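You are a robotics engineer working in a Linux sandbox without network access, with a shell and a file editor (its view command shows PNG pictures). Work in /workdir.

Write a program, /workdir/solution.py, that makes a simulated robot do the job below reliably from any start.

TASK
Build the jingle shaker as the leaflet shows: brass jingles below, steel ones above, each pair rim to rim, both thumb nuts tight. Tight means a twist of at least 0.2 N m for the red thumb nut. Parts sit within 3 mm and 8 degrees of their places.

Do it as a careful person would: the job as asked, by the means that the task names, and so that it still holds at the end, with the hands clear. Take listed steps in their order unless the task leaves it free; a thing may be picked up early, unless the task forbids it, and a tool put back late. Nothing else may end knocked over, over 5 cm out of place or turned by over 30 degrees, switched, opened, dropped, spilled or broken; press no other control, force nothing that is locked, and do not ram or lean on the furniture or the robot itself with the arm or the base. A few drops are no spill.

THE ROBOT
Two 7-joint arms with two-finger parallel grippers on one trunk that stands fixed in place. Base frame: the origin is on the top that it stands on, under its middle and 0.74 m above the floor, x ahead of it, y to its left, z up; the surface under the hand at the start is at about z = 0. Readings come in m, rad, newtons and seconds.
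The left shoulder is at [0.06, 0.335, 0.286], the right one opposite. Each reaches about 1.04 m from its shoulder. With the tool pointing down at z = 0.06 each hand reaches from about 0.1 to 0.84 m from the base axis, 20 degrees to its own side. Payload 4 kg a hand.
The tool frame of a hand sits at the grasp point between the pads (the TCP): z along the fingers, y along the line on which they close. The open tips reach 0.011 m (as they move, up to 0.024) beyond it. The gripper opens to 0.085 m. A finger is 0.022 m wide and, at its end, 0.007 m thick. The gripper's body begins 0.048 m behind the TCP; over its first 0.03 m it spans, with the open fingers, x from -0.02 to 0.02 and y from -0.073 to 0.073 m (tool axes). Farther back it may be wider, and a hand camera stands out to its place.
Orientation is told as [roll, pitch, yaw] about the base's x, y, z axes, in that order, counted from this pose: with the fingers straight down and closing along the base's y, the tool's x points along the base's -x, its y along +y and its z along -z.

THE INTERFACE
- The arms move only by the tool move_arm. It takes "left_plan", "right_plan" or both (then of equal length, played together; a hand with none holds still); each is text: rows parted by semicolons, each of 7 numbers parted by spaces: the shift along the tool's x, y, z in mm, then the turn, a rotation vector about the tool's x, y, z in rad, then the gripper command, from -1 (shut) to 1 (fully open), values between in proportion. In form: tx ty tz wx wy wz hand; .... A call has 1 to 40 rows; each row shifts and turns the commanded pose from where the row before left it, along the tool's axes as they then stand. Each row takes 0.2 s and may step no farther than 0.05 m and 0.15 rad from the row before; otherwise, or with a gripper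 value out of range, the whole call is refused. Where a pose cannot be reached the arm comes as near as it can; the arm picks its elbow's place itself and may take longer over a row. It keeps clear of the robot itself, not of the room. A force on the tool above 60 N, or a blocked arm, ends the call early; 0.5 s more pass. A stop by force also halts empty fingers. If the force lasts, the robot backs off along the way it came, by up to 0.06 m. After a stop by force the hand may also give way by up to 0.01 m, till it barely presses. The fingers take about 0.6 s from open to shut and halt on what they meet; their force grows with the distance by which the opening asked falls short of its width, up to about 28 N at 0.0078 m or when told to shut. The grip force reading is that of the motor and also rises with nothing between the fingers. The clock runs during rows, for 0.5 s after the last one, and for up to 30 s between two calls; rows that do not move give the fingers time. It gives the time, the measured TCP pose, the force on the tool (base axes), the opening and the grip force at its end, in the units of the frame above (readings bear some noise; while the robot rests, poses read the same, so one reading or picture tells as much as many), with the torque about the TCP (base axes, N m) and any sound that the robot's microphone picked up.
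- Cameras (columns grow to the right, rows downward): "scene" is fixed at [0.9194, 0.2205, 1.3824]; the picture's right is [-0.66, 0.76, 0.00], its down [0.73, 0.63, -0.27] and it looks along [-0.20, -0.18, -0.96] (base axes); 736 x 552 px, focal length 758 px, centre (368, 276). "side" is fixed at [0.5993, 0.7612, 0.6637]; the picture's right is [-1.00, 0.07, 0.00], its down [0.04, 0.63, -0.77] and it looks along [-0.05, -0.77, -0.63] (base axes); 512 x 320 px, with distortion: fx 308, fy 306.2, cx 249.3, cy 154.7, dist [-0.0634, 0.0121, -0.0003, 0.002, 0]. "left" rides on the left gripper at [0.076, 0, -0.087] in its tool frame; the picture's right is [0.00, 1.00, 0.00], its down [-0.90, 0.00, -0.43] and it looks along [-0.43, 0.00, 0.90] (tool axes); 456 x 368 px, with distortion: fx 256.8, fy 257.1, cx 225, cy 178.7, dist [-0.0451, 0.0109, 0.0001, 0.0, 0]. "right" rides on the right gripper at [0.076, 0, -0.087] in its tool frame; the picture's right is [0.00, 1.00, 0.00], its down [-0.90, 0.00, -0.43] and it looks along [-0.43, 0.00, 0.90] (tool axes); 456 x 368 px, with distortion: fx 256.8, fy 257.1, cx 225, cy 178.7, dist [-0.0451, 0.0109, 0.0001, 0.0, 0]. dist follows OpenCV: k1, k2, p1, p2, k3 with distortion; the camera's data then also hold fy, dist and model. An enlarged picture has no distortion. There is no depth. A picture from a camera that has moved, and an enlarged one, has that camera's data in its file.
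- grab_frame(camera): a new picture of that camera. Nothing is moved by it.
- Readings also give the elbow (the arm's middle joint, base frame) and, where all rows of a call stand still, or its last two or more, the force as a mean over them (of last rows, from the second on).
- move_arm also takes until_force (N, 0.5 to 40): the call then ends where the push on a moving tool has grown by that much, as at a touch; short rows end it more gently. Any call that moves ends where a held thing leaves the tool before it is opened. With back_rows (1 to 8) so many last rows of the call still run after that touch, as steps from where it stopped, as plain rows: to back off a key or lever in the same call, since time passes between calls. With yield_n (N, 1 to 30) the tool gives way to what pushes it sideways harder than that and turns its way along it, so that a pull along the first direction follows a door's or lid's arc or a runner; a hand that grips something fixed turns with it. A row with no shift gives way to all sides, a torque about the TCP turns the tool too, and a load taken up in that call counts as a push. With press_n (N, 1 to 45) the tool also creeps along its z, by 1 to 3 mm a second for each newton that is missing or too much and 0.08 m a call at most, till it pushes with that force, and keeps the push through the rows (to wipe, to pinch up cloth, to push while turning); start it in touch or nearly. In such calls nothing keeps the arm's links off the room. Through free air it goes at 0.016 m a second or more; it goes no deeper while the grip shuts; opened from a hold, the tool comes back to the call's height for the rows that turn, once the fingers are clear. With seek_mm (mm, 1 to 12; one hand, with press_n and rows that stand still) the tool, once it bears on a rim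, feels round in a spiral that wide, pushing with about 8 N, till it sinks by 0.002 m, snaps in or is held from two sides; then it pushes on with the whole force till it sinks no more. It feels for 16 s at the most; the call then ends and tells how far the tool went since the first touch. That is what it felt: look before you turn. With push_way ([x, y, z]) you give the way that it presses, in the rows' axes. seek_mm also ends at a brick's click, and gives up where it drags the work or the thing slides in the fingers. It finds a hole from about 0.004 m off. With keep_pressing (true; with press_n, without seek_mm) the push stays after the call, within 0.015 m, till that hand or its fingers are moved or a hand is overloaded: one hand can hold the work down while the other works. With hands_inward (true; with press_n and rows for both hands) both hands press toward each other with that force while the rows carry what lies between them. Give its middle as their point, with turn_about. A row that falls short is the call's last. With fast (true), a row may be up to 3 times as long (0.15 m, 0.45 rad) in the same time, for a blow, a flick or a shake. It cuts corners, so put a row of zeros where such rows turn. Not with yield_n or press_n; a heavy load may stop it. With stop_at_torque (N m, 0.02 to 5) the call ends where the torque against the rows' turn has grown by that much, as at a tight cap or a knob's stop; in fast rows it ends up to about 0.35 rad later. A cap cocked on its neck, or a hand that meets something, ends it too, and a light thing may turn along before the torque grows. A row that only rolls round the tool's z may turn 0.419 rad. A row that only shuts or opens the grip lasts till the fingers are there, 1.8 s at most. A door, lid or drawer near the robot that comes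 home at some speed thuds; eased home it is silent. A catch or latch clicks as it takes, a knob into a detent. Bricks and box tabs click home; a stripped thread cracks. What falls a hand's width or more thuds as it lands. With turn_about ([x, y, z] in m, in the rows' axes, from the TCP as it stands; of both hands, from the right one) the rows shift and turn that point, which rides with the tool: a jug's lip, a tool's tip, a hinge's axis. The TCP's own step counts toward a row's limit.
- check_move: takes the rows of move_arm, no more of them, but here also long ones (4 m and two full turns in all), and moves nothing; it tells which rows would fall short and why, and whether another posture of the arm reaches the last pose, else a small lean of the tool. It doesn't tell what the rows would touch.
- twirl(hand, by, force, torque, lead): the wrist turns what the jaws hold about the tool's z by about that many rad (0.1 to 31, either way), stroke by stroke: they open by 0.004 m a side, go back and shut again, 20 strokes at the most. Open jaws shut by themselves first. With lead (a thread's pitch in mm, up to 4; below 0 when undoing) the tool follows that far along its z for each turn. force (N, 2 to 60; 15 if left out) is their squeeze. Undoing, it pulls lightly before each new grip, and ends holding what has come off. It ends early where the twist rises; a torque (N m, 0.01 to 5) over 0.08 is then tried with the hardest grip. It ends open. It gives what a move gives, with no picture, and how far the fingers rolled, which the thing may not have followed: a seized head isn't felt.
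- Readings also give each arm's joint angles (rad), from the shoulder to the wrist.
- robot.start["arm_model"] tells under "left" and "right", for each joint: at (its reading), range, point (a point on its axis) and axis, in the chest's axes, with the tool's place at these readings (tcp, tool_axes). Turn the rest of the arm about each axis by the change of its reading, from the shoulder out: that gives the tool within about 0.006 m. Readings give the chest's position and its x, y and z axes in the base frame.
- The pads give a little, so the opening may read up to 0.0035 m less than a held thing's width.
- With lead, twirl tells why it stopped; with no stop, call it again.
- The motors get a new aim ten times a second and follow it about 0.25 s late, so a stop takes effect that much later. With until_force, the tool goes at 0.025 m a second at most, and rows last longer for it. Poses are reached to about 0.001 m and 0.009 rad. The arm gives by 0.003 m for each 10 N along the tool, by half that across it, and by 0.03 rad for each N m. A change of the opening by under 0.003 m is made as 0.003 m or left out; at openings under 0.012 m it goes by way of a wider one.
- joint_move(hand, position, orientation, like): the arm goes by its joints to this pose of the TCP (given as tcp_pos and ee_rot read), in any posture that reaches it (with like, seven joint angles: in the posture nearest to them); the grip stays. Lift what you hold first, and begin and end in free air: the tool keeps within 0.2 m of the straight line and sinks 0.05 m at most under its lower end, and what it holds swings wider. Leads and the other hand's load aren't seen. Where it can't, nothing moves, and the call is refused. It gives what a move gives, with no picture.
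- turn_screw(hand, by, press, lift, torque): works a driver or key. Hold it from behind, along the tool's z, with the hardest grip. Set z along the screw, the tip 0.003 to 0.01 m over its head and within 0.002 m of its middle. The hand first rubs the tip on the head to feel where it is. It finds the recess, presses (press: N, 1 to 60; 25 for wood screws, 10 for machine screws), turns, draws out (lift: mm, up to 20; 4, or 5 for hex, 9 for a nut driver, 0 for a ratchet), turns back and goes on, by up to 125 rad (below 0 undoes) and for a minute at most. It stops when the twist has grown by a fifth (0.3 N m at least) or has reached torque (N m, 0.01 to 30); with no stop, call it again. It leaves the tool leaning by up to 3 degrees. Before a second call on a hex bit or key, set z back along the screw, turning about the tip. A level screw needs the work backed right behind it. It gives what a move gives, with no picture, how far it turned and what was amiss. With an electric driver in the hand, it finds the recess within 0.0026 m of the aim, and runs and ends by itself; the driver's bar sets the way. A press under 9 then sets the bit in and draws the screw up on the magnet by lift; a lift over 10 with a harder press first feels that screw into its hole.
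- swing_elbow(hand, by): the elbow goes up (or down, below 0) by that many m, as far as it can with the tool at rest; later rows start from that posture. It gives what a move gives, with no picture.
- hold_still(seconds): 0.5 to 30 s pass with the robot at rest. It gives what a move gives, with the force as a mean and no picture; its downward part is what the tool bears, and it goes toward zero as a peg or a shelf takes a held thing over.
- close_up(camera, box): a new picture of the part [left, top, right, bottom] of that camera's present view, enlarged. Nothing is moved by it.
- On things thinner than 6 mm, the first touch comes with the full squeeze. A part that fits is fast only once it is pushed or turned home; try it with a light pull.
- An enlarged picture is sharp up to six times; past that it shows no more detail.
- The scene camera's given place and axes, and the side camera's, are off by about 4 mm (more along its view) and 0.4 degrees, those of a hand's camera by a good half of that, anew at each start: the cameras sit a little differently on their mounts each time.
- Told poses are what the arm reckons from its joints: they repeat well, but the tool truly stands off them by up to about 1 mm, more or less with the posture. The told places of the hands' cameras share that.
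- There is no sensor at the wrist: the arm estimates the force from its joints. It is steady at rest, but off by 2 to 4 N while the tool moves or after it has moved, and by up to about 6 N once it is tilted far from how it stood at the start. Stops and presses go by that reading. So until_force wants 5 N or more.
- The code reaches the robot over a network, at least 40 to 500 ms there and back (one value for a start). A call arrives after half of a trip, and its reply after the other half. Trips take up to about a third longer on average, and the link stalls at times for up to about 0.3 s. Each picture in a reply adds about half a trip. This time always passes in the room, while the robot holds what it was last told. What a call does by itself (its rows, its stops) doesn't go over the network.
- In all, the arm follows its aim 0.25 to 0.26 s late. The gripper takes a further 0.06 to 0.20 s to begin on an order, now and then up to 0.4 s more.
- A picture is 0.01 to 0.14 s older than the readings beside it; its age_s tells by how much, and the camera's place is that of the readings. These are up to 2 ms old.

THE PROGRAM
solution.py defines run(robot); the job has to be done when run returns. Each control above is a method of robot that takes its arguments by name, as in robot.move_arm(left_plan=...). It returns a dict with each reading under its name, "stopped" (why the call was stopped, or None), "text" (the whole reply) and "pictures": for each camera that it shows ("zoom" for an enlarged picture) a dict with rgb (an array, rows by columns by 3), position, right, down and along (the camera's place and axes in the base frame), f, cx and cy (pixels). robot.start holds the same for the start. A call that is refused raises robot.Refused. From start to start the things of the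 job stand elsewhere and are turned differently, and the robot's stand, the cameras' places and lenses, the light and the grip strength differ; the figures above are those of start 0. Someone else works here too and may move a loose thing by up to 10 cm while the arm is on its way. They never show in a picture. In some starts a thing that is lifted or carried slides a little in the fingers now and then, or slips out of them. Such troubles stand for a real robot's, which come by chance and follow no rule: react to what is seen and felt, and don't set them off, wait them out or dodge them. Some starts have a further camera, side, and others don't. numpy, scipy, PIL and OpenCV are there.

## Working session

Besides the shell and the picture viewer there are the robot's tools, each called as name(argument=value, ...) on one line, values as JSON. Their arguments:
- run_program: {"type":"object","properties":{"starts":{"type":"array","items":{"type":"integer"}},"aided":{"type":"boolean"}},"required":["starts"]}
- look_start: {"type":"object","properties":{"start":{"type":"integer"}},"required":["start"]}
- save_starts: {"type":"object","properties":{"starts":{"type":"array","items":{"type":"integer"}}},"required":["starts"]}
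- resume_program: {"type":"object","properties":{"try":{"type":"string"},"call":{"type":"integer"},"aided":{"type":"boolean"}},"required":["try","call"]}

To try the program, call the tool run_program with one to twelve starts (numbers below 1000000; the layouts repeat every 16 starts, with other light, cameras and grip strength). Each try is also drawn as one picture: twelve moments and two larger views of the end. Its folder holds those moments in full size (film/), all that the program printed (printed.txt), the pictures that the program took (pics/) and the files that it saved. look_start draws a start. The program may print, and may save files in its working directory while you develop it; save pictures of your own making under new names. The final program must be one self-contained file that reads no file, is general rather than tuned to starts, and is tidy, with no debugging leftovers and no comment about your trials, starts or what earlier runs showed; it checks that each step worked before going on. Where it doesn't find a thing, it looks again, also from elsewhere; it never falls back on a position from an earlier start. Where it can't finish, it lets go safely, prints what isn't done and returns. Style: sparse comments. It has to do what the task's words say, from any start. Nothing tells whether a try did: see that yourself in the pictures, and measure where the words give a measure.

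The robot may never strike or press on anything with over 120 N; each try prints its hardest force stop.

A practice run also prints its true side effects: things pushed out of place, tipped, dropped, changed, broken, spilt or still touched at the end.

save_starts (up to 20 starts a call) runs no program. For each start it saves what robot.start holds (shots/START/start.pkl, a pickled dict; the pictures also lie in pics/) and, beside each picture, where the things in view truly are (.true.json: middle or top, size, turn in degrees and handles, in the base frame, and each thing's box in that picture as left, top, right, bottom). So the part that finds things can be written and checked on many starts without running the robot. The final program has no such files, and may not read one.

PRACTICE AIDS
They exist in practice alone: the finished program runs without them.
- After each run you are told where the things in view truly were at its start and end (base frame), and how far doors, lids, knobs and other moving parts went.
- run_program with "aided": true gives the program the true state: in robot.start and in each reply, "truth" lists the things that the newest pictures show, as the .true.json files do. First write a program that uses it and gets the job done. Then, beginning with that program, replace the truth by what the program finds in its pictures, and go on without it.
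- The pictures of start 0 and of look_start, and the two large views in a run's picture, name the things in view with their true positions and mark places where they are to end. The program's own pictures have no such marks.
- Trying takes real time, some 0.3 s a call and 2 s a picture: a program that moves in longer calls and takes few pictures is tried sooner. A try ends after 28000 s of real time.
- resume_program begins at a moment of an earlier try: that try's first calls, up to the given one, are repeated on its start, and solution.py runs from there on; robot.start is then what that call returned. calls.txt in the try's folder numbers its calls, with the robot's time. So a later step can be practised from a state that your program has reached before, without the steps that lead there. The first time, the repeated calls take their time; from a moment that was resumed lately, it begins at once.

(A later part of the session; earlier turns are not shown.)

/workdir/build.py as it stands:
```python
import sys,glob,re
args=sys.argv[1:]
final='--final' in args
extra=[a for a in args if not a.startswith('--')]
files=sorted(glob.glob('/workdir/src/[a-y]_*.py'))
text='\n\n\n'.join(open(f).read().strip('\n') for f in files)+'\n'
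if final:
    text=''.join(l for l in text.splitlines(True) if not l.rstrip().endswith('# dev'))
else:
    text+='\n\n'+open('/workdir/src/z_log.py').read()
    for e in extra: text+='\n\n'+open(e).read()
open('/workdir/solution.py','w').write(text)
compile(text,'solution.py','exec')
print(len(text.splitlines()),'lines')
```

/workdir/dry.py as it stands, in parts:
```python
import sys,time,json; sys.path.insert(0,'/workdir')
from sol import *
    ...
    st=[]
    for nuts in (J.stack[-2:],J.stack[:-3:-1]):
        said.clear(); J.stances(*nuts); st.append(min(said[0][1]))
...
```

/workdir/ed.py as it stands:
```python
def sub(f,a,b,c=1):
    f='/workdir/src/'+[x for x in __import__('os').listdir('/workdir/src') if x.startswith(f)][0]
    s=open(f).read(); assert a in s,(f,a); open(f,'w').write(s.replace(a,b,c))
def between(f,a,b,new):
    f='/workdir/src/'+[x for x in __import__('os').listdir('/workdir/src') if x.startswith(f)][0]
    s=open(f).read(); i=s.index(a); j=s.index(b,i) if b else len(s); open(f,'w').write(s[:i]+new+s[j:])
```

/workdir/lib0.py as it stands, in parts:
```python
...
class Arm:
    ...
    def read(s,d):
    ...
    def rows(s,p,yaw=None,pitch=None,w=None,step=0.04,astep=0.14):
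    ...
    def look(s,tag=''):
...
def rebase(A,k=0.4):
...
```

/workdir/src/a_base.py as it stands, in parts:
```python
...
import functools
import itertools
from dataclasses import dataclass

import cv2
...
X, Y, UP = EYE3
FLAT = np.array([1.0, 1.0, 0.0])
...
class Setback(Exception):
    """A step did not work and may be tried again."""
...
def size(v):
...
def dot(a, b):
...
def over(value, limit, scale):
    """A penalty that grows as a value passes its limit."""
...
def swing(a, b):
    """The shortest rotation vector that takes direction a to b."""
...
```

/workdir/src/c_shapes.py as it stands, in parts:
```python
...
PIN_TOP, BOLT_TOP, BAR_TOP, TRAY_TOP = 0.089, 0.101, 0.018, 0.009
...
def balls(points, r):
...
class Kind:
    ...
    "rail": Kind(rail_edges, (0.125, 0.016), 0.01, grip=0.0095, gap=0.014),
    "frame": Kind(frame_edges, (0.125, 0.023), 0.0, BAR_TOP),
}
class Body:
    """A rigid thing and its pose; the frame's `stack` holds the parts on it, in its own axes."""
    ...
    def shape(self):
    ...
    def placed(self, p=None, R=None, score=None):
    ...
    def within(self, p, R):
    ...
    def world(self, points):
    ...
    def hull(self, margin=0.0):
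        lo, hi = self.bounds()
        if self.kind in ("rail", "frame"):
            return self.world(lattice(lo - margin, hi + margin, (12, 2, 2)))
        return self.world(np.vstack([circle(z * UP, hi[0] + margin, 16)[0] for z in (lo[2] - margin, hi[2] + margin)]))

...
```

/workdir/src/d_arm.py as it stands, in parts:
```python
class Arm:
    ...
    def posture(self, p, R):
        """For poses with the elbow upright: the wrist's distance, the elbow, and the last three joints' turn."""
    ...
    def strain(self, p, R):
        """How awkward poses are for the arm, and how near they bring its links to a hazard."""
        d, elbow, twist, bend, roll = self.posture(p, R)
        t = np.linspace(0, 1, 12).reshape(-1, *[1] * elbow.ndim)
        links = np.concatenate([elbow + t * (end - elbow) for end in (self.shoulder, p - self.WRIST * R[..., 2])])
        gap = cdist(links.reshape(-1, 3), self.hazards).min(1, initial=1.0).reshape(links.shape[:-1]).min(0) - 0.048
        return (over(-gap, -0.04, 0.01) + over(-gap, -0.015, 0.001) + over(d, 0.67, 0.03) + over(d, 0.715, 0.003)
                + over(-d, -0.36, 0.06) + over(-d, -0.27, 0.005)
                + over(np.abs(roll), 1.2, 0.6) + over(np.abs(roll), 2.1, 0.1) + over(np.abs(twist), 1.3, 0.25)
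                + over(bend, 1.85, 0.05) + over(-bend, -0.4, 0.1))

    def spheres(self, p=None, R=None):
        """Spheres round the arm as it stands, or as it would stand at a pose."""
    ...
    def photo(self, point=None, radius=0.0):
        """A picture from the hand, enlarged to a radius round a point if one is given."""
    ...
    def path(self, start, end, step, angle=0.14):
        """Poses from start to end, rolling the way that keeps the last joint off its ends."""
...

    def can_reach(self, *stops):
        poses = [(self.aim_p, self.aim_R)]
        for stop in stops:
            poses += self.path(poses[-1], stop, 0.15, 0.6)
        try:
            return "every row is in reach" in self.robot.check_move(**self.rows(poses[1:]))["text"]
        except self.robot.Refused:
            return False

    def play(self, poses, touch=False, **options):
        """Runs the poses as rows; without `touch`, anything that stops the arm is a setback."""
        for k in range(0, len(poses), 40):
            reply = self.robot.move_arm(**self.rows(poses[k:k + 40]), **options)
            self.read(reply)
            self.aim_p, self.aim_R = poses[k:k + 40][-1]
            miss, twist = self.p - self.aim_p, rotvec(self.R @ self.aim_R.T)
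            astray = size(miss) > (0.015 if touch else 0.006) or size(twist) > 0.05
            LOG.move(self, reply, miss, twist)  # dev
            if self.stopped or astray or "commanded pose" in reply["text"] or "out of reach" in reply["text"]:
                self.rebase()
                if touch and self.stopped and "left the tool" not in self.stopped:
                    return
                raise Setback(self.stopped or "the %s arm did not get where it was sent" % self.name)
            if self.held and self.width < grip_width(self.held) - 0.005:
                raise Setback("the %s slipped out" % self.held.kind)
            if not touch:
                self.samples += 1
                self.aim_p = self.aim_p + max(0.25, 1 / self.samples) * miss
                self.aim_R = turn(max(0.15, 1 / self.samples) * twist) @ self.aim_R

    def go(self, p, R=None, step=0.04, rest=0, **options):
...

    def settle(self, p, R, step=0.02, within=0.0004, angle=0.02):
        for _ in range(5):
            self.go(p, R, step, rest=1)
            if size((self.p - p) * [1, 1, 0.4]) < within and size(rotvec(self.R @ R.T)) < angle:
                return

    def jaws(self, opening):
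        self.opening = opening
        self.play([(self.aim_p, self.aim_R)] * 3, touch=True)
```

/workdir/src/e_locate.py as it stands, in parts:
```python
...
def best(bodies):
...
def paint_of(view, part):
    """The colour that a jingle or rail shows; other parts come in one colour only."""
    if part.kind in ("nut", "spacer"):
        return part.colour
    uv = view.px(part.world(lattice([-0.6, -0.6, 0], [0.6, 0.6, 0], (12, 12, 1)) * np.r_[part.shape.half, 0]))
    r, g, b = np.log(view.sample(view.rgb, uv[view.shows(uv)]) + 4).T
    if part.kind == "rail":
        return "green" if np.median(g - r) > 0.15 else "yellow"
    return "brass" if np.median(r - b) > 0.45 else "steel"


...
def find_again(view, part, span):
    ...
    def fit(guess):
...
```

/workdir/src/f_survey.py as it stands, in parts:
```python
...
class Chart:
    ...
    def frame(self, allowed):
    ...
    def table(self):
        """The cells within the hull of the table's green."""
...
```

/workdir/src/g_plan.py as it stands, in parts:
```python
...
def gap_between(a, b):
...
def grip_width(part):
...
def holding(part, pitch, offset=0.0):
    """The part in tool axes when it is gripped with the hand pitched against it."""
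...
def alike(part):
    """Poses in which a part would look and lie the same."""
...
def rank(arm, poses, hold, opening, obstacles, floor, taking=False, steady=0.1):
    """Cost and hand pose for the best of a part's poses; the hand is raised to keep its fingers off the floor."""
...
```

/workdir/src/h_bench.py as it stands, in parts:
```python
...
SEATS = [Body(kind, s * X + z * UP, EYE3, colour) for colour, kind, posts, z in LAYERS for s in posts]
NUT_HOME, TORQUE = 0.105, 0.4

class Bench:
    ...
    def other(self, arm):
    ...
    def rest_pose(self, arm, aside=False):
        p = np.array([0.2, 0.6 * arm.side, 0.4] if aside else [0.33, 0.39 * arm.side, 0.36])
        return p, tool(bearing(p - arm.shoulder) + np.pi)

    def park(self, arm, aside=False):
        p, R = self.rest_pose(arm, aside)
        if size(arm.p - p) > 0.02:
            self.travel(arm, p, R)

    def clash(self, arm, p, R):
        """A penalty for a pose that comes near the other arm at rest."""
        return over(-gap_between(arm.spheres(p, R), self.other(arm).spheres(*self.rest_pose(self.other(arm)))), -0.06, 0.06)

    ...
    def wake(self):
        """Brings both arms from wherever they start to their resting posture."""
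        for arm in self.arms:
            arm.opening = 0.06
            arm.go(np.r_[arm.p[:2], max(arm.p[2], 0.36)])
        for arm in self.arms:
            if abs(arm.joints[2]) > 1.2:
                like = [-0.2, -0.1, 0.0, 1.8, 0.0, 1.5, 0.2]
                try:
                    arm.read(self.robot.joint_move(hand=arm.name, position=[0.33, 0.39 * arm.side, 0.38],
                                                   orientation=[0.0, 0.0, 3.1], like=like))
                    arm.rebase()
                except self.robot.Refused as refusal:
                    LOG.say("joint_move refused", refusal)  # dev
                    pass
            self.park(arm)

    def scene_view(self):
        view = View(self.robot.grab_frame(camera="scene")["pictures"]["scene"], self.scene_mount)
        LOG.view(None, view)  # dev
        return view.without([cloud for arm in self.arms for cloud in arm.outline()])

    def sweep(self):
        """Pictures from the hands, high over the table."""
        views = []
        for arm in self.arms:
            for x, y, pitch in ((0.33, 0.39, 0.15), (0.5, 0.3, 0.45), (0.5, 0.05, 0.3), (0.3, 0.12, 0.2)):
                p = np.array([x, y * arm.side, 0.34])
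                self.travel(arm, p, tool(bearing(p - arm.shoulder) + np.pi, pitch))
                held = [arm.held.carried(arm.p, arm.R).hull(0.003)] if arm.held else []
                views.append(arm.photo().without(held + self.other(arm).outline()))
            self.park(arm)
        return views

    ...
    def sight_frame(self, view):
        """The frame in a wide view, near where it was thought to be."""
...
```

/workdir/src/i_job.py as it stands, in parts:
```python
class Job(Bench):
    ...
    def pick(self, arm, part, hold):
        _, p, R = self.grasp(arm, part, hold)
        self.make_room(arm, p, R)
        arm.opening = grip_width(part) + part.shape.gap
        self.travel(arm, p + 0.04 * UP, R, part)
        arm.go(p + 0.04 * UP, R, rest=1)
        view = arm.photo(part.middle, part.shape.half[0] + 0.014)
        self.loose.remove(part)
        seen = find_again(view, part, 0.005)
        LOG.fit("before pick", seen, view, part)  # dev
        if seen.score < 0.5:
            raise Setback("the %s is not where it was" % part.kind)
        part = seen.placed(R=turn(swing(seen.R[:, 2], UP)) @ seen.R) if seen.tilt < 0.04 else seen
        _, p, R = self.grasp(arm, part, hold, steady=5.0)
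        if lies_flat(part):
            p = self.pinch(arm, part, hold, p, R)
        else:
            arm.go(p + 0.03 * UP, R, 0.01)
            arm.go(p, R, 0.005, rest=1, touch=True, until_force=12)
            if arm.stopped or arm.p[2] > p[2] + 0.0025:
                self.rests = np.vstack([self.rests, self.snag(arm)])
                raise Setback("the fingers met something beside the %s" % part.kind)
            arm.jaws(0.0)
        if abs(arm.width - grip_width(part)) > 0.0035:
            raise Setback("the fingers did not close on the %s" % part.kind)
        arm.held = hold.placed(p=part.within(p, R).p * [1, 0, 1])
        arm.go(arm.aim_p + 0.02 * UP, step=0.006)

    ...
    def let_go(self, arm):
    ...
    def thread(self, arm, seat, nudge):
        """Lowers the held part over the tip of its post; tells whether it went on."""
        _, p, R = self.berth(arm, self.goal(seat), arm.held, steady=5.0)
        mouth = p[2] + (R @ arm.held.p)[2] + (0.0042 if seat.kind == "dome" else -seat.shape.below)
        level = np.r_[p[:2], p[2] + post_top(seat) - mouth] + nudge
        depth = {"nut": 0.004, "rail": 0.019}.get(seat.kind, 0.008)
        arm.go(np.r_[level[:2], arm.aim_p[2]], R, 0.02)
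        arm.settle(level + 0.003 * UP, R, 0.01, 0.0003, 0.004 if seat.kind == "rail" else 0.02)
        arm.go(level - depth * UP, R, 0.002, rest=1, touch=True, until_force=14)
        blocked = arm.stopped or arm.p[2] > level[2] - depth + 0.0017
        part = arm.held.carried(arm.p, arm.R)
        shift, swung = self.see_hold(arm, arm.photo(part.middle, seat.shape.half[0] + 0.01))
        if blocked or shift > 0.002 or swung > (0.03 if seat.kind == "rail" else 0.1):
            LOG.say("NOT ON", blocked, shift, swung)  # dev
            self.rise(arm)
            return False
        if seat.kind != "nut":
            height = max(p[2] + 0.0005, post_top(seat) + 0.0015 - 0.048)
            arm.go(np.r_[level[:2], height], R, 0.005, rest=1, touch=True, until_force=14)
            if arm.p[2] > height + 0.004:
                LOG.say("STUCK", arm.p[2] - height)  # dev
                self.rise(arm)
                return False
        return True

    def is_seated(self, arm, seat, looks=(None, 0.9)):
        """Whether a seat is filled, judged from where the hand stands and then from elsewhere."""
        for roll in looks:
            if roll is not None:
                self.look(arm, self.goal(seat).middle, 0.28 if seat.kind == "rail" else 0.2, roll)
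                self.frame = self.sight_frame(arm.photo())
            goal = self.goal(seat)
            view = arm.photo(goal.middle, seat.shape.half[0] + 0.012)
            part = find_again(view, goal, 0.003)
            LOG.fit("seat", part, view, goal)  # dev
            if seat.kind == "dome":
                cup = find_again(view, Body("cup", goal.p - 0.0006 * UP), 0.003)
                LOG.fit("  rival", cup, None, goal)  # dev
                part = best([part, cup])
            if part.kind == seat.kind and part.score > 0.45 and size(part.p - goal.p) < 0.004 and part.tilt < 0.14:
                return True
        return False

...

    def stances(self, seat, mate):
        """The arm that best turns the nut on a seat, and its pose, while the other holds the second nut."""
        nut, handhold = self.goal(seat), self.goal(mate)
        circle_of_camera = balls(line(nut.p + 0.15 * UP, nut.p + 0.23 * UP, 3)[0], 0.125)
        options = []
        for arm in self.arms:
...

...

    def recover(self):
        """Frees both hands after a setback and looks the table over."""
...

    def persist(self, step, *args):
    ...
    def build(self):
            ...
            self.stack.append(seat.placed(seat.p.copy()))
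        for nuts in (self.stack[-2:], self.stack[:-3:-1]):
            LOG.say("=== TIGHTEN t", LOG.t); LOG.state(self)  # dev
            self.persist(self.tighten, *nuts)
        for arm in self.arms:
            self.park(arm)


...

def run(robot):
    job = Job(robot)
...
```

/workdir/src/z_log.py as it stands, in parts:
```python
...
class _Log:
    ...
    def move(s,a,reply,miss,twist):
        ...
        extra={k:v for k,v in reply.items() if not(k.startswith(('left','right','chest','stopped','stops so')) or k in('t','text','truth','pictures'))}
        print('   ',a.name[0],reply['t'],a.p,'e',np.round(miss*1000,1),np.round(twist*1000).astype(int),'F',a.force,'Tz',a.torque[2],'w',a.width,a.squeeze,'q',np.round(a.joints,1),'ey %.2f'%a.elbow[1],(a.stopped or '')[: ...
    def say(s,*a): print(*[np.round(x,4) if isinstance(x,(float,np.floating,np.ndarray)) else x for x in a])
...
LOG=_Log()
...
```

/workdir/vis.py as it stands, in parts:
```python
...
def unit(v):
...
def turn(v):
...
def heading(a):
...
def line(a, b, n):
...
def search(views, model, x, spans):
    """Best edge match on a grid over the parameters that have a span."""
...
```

```bash
cd /workdir && cp -r src src_v1 && cat > /tmp/e1.py <<'E'
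import sys; sys.path.insert(0,'/workdir')
from ed import *
# arm
sub('d_','''        return (over(-gap, -0.04, 0.01)''','''        lean = dot(elbow - self.shoulder, unit((p - self.WRIST * R[..., 2] - self.shoulder) * FLAT)) / self.UPPER
        return (over(-gap, -0.04, 0.01)''')
sub('d_','''+ over(-d, -0.36, 0.06) + over(-d, -0.27, 0.005)''','''+ over(-d, -0.36, 0.06) + over(-d, -0.27, 0.005) + over(-lean, -0.16, 0.07)''')
between('d_','    def can_reach','    def play','')
sub('d_','''            reply = self.robot.move_arm(**self.rows(poses[k:k + 40]), **options)
            self.read(reply)
''','''            reply, before = self.robot.move_arm(**self.rows(poses[k:k + 40]), **options), self.aim_p
            self.read(reply)
''')
sub('d_','''            if not touch:
''','''            if not touch and size(self.aim_p - before) > 0.001:
''')
between('d_','    def settle','    def jaws','''    def settle(self, p, R, step=0.02):
        for _ in range(3):
            self.go(p, R, step, rest=1)
            if size((self.p - p) * [1, 1, 0.4]) < 0.0007:
                return

''')
between('d_','    def jaws',None,'''    def jaws(self, opening):
        self.opening = opening
        self.play([(self.aim_p, self.aim_R)] * 3, touch=True)

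    def order(self, control, **arguments):
        """Runs one of the robot's own motions with this hand."""
        reply = control(hand=self.name, **arguments)
        self.read(reply)
        self.rebase()
        LOG.move(self, reply, 0, 0)  # dev

    def unwind(self):
        """Goes by the joints to a plain posture, high over the table."""
        with contextlib.suppress(self.robot.Refused):
            self.order(self.robot.joint_move, position=[0.47, 0.32 * self.side, 0.41], orientation=[0.0, 0.0, 3.1],
                       like=[0.0, 0.25, 0.0, 1.4, 0.0, 1.5, 0.0])
''')
# bench
sub('h_','[0.2, 0.6 * arm.side, 0.4] if aside else [0.33, 0.39 * arm.side, 0.36]','[0.36, 0.62 * arm.side, 0.4] if aside else [0.47, 0.42 * arm.side, 0.39]')
sub('h_','''        if size(arm.p - p) > 0.02:
            self.travel(arm, p, R)
''','''        if size(arm.p - p) > 0.02:
            self.travel(arm, p, R)
            if abs(arm.joints[2]) > 1.3 and not arm.held and self.other(arm).p[1] * arm.side < 0:
                arm.unwind()
                self.travel(arm, p, R)
''')
between('h_','''        for arm in self.arms:
            if abs(arm.joints[2]) > 1.2:''','    def scene_view','''        for arm in self.arms:
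            self.park(arm)

''')
sub('h_','((0.33, 0.39, 0.15), (0.5, 0.3, 0.45), (0.5, 0.05, 0.3), (0.3, 0.12, 0.2))','((0.47, 0.42, 0.0), (0.62, 0.3, 0.45), (0.56, 0.05, 0.3), (0.42, 0.12, 0.0))')
# job
sub('i_','arm.held = hold.placed(p=part.within(p, R).p * [1, 0, 1])','arm.held = hold.placed(hold.p + (part.within(p, R).middle - hold.middle) * [1, 0, 1])')
sub('i_','''        arm.settle(level + 0.003 * UP, R, 0.01, 0.0003, 0.004 if seat.kind == "rail" else 0.02)
        arm.go(level - depth * UP, R, 0.002, rest=1, touch=True, until_force=14)
''','''        arm.settle(level + 0.003 * UP, R, 0.01)
        arm.go(level - min(depth, 0.009) * UP, R, 0.002, rest=1, touch=True, until_force=14)
        if seat.kind == "rail" and not arm.stopped:
            # Circling takes the rail over the ledge where each bolt's thread ends.
            helix = [(level + 0.0012 * heading(k * np.pi / 4) - (0.0105 + 0.00015 * k) * UP, R) for k in range(24)]
            arm.play(helix + arm.path(helix[-1], (level - depth * UP, R), 0.002), touch=True, until_force=14)
''')
sub('i_','''            if part.kind == seat.kind and part.score > 0.45 and size(part.p - goal.p) < 0.004 and part.tilt < 0.14:
''','''            level = part.tilt < 0.14 and abs(part.R[2, 0]) * part.shape.half[0] < 0.003
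            if part.kind == seat.kind and part.score > 0.45 and size(part.p - goal.p) < 0.004 and level:
''')
sub('c_','''    "frame": Kind(''','''    "handle": Kind(None, (0.045, 0.014), BAR_TOP, grip=0.015, gap=0.026),
    "frame": Kind(''')
sub('g_','''    if part.kind == "rail":
        return [part,''','''    if part.kind in ("rail", "handle"):
        return [part,''')
sub('c_','if self.kind in ("rail", "frame"):','if hi[0] != hi[1]:')
between('i_','    def stances','    def recover','''    def stances(self, seat, handholds):
        """The arm that best turns a nut and its pose, and where and how the other hand steadies the frame."""
        nut, options = self.goal(seat), []
        sweep_of_camera = balls(line(nut.p + 0.15 * UP, nut.p + 0.23 * UP, 3)[0], 0.125)
        for arm in self.arms:
            helper = self.other(arm)
            cost, p, R = rank(arm, alike(nut), holding(nut, 0.0), 0.04, self.obstacles(arm, neighbour=False), 0.0)
            obstacles = np.vstack([self.obstacles(helper, neighbour=False), sweep_of_camera, arm.spheres(p, R)])
            for (order, handhold), pitch in itertools.product(enumerate(handholds), (0.0, 0.2, -0.2, 0.4, -0.4)):
                body = self.goal(handhold)
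                more, q, S = rank(helper, alike(body), holding(body, pitch), grip_width(body) + body.shape.gap, obstacles, 0.0)
                near = over(-gap_between(arm.spheres(p, R), helper.spheres(q, S)), -0.08, 0.04)
                options.append((cost + more + near + pitch ** 2 + 8 * order, arm, (p, R), handhold, (q, S)))
        LOG.say("stances", sorted((round(float(o[0]), 1), o[1].name, o[3].kind) for o in options)[:3])  # dev
        return min(options, key=lambda option: option[0])[1:]

    def reach_round(self, arm, seat, p, R):
        """Brings the open fingers round a nut on its bolt, or round the handle; gives the hand's place."""
        goal = self.goal(seat)
        arm.opening = grip_width(seat) + seat.shape.gap
        self.travel(arm, p + 0.03 * UP, R)
        arm.go(p + 0.03 * UP, R, rest=1)
        if seat.kind == "nut":
            p = p + self.see_nut(arm, seat).p - goal.p
        arm.go(p + 0.018 * UP, R, 0.01)
        arm.go(p, R, 0.004, rest=1, touch=True, until_force=12)
        if arm.stopped or arm.p[2] > p[2] + 0.003:
            raise Setback("the fingers met something at the %s" % seat.kind)
        return p

    def see_nut(self, arm, seat):
        goal = self.goal(seat)
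        view = arm.photo(goal.middle, 0.032)
        nut = best(find_again(view, goal.placed(np.r_[goal.p[:2], z]), 0.012) for z in (0.105, 0.1085, 0.112))
        LOG.fit("nut", nut, view, goal)  # dev
        if nut.score < 0.45:
            raise Setback("the nut is not where it was")
        seat.p[2] = nut.p[2]
        return nut

    def tighten(self, seat, handholds):
        arm = self.stances(seat, handholds)[0]
        self.look(arm, self.frame.world(0.05 * UP), 0.26)
        self.frame = self.sight_frame(arm.photo(self.frame.world(0.05 * UP), 0.15))
        arm, (p, R), handhold, helper_pose = self.stances(seat, handholds)
        helper = self.other(arm)
        self.park(arm)
        self.reach_round(helper, handhold, *helper_pose)
        helper.jaws(0.0)
        p = self.reach_round(arm, seat, p, R)
        travel = max(seat.p[2] - NUT_HOME, 0.0)
        for turns in range(1, 13):
            arm.order(self.robot.twirl, by=6.2, force=20, lead=1000 * PITCH, torque=TORQUE)
            arm.opening, stop = arm.width, arm.stopped
            if stop:
                break
            arm.go(p - min(turns * PITCH, travel) * UP, turn(swing(arm.aim_R[:, 2], -UP)) @ arm.aim_R, 0.005)
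        arm.go(arm.aim_p + 0.035 * UP, step=0.014, rest=1)
        nut = self.see_nut(arm, seat)
        self.let_go(helper)
        if twist_told(stop) < 0.26 or nut.p[2] > NUT_HOME + 0.002:
            raise Setback("the nut is not tight")

''')
sub('i_','''        for nuts in (self.stack[-2:], self.stack[:-3:-1]):
            LOG.say("=== TIGHTEN t", LOG.t); LOG.state(self)  # dev
            self.persist(self.tighten, *nuts)
''','''        far, near = self.stack[-2:]
        for nut, handholds in ((near, [far]), (far, [HANDLE, near])):
            LOG.say("=== TIGHTEN t", LOG.t); LOG.state(self)  # dev
            self.persist(self.tighten, nut, handholds)
''')
sub('i_','''def run(robot):''','''def twist_told(stop):
    """The twist at which a twirl ended, from the robot's words."""
    figure = re.search(r"about ([0-9.]+) N m", stop or "")
    return float(figure.group(1)) if figure else TORQUE * ("torque asked for" in (stop or ""))


def run(robot):''')
sub('a_','import itertools\n','import itertools\nimport re\n')
sub('h_','NUT_HOME, TORQUE = 0.105, 0.4','HANDLE = Body("handle", 0.185 * X + BAR_TOP * UP)\nNUT_HOME, PITCH, TORQUE = 0.105, 0.001, 0.4')
sub('z_',"'ey %.2f'%a.elbow[1]","'ed %.0f gap %.0f'%(1000*size(a.elbow-a.posture(a.p,a.R)[1]),1000*(gap_between(a.spheres()[10:30],balls(a.hazards,0))+0.008 if len(a.hazards) else 1))")
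E
python /tmp/e1.py && python - <<'E'
s=open('/workdir/dry.py').read()
s=s.replace("for nuts in (J.stack[-2:],J.stack[:-3:-1]):","for nuts in ((J.stack[-1],[J.stack[-2]]),(J.stack[-2],[HANDLE,J.stack[-1]])):")
open('/workdir/dry.py','w').write(s)
E
python build.py && cat sol.py && time python dry.py "range(16)"
```

```text
1559 lines
import glob,pickle
exec('\n\n\n'.join(open(f).read() for f in sorted(glob.glob('/workdir/src/[a-z]_*.py'))))
from dev import load,sheet,draw
FIX={k:np.array(v)/1e3 for k,v in dict(left=[0.13,-2.43,-0.98,0.37,-3.13,4.28],right=[3.1,0.34,1.03,3.06,-0.56,2.0]).items()}
0 cal [0.1 0.  0.1 0.1 0.1 0.1] c:r0.1 c:r0.1 c:r0.1 d:r0.1 d:r0.0 d:r0.0 s:l0.0 s:l0.2p0.17 r:l0.0 c:r0.0 c:r0.0 c:r0.0 d:r0.0 d:r0.0 d:r0.0 s:l0.0 s:(172)l2.0p1.57>(97)r8.4p0.70>r0.0 r:l0.0 n:l0.0 n:r0.4p0.17 [(0.1, 'right', 'nut'), (0.1, 'left', 'handle')] t17
1 cal [0.1 0.1 0.1 0.1 0.1 0.1] c:r0.0 c:r0.0 c:r0.0 d:r0.0 d:r0.0 d:r0.0 s:l0.0 s:l0.0 r:l0.1 c:r0.0 c:r0.0 c:r0.0 d:r0.0 d:r0.0 d:r0.0 s:l0.0 s:(165)l2.5p1.57>(58)r8.8p0.55>l0.0 r:l0.1 n:l0.0 n:l0.0 [(0.5, 'right', 'nut'), (3.7, 'left', 'handle')] t16
2 cal [0.3 0.3 0.3 0.1 0.  0.1] c:r0.1 c:r0.1 c:r0.0 d:r0.1 d:r0.0 d:r0.0 s:l0.2p0.17 s:l0.1 r:l0.1 c:r0.0 c:r0.0 c:r0.0 d:r0.0 d:r0.0 d:r0.0 s:l0.2p0.17 s:(211)l2.5p1.57>(21)l7.1p0.55>l0.0 r:l0.1 n:l0.3p0.17 n:r1.9p0.50 [(0.0, 'left', 'nut'), (0.4, 'right', 'handle')] t17
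3 cal [0.4 0.3 0.3 0.1 0.1 0.1] c:r0.0 c:r0.0 c:r0.0 d:r0.0 d:r0.0 d:r0.0 s:r0.0 s:l0.2p0.17 r:l0.8p0.17 c:r0.0 c:r0.0 c:r0.0 d:r0.2p0.17 d:r0.2p0.17 d:r0.2p0.17 s:r1.2p0.50 s:l0.0 r:l0.4p0.17 n:r0.5p0.33 - [(0.3, 'left', 'nut'), (0.2, 'right', 'handle')] t4
4 cal [0.3 0.3 0.3 0.1 0.  0.1] c:r0.2p0.17 c:r0.1 c:r0.0 d:r0.0 d:r0.0 d:r0.0 s:l0.0 s:l0.1p0.17 r:l0.1 c:r0.0 c:r0.0 c:r0.0 d:r0.0 d:r0.0 d:r0.0 s:l0.0 s:(161)l2.3p1.57>(113)r10.2p0.70>r0.0 r:l0.1 n:l0.0 n:r0.0 [(0.3, 'right', 'nut'), (6.5, 'left', 'handle')] t15
5 cal [1.2 0.5 1.2 0.3 0.  0.3] c:r0.0 c:r0.0 c:r0.0 d:r0.0 d:r0.0 d:r0.0 s:r0.1p0.17 s:l0.2p0.17 r:l1.7p0.17 c:r0.0 c:r0.0 c:r0.0 d:r0.0 d:r0.0 d:r0.0 s:r1.3p0.50 s:l0.2p0.17 r:l1.0p0.17 n:r0.5p0.33 n:l0.1 [(1.3, 'left', 'nut'), (0.8, 'right', 'handle')] t4
6 cal [0.1 0.  0.1 0.2 0.2 0.2] c:r0.2 c:r0.3 c:r0.4p0.17 d:r0.2 d:r0.3 d:r0.4 s:l0.1 s:l0.1 r:l0.3p0.17 c:r0.2 c:r0.2 c:r0.3 d:r0.3p0.17 d:r0.4p0.17 d:r0.4p0.17 s:l0.0 s:l0.0 r:l0.3p0.17 n:l0.0 n:l1.2p0.50 [(0.2, 'left', 'nut'), (0.2, 'right', 'handle')] t3
7 cal [0.1 0.  0.1 0.1 0.1 0.1] c:r0.1 c:r0.1 c:r0.1 d:r0.1 d:r0.1 d:r0.1 s:l0.0 s:l0.0 r:l0.1 c:r0.1 c:r0.1 c:r0.1 d:r0.1 d:r0.0 d:r0.1 s:l0.0 s:l0.0 r:l0.1 n:l0.1 n:l0.0 [(0.0, 'right', 'nut'), (0.2, 'left', 'handle')] t3
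8 cal [0.1 0.  0.1 0.1 0.1 0.1] c:r0.1 c:r0.0 c:r0.0 d:r0.0 d:r0.0 d:r0.0 s:l0.0 s:(263)l2.4p1.57>(49)r12.5p1.15>r0.1p0.17 r:l0.1 c:r0.0 c:r0.0 c:r0.0 d:r0.0 d:r0.0 d:r0.0 s:l0.0 s:l0.1p0.17 r:l0.0 n:l0.0 n:r0.1p0.17 [(0.1, 'right', 'nut'), (0.5, 'left', 'handle')] t15
9 cal [0.1 0.1 0.1 0.1 0.1 0.1] c:r0.0 c:r0.0 c:r0.0 d:r0.0 d:r0.0 d:r0.0 s:r0.1p0.17 s:l0.2p0.17 r:l0.5 c:r0.0 c:r0.0 c:r0.0 d:r0.0 d:r0.1 d:r0.0 s:l0.1p0.17 s:l0.1 r:l0.2 n:l0.1 n:l0.0 [(0.4, 'right', 'nut'), (3.5, 'right', 'handle')] t3
10 cal [0.1 0.1 0.1 0.3 0.  0.3] c:r0.5p0.33 c:r0.7p0.33 c:r4.1p0.33 d:r0.2p0.17 d:r0.1p0.17 d:r1.1p0.33 s:l0.0 s:l0.1 r:r0.1 c:r0.1 c:r0.0 c:r0.2p0.17 d:r0.1 d:r0.0 d:r0.0 - - r:r4.2 n:r0.2p0.17 n:r0.0 [(0.3, 'right', 'nut'), (7.2, 'left', 'handle')] t3
11 cal [0.2 0.  0.2 0.3 0.6 0.5] c:r1.1p0.17 c:r1.1p0.17 c:r1.3p0.17 d:r0.9p0.17 d:r1.0p0.17 d:r1.2p0.17 s:l0.1p0.17 s:(124)l2.3p1.57>(246)l6.8p1.00>l0.1p0.17 r:l0.1 c:r0.6p0.17 c:r0.8p0.17 c:r1.0p0.17 d:l0.5p0.33 d:r1.1 d:r1.3p0.17 s:l0.0 s:l0.1p0.17 r:l0.1 n:l0.0 n:l1.2p0.33 [(1.5, 'left', 'nut'), (4.5, 'left', 'handle')] t15
12 cal [1.  0.3 1.  0.2 0.  0.3] c:r0.0 c:r0.0 c:r0.0 d:r0.0 d:r0.0 d:r0.0 s:r0.1 s:l0.0 r:l0.4 c:r0.0 c:r0.0 c:r0.0 d:r0.1p0.17 d:r0.1p0.17 d:r0.0 s:l0.5p0.33 s:l0.0 r:l0.4 n:r0.5p0.33 n:(11)r3.4p0.55>r0.0 [(0.9, 'left', 'nut'), (0.2, 'right', 'handle')] t6
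13 cal [0.3 0.3 0.2 0.2 0.  0.1] c:r0.0 c:r0.0 c:r0.0 d:r0.0 d:r0.0 d:r0.0 s:r0.1 s:l0.2p0.17 r:l0.1 c:r0.0 c:r0.0 c:r0.0 d:r0.0 d:r0.0 d:r0.1 s:l0.2p0.17 s:l0.1p0.17 r:l0.1 n:r0.2p0.17 n:l0.0 [(1.1, 'right', 'nut'), (1.4, 'right', 'handle')] t3
14 cal [0.1 0.1 0.1 0.1 0.  0.1] c:r0.0 c:r0.0 c:r0.2p0.17 d:r0.0 d:r0.0 d:r0.1 s:l0.0 s:l0.0 r:l0.1 c:r0.0 c:r0.0 c:r0.0 d:r0.0 d:r0.0 d:r0.0 s:l0.0 s:(147)l2.5p1.57>(34)r9.4p0.55>l0.0 r:l0.1 n:l0.0 n:l0.2p0.17 [(0.1, 'left', 'nut'), (1.4, 'right', 'handle')] t15
15 cal [0.3 0.4 0.2 0.1 0.1 0.1] c:r0.1 c:r0.0 c:r0.0 d:r0.0 d:r0.0 d:r0.0 s:r0.2p0.17 s:l0.0 r:l0.1 c:r0.0 c:r0.0 c:r0.0 d:r0.0 d:r0.0 d:r0.0 s:l0.5p0.33 s:l0.0 r:l0.1 n:r0.4p0.17 n:l0.1 [(0.9, 'left', 'nut'), (0.7, 'right', 'handle')] t3
real	2m20.368s
user	2m19.804s
sys	0m0.644s
```

```bash
cd /workdir && python build.py
```

```text
1559 lines
```

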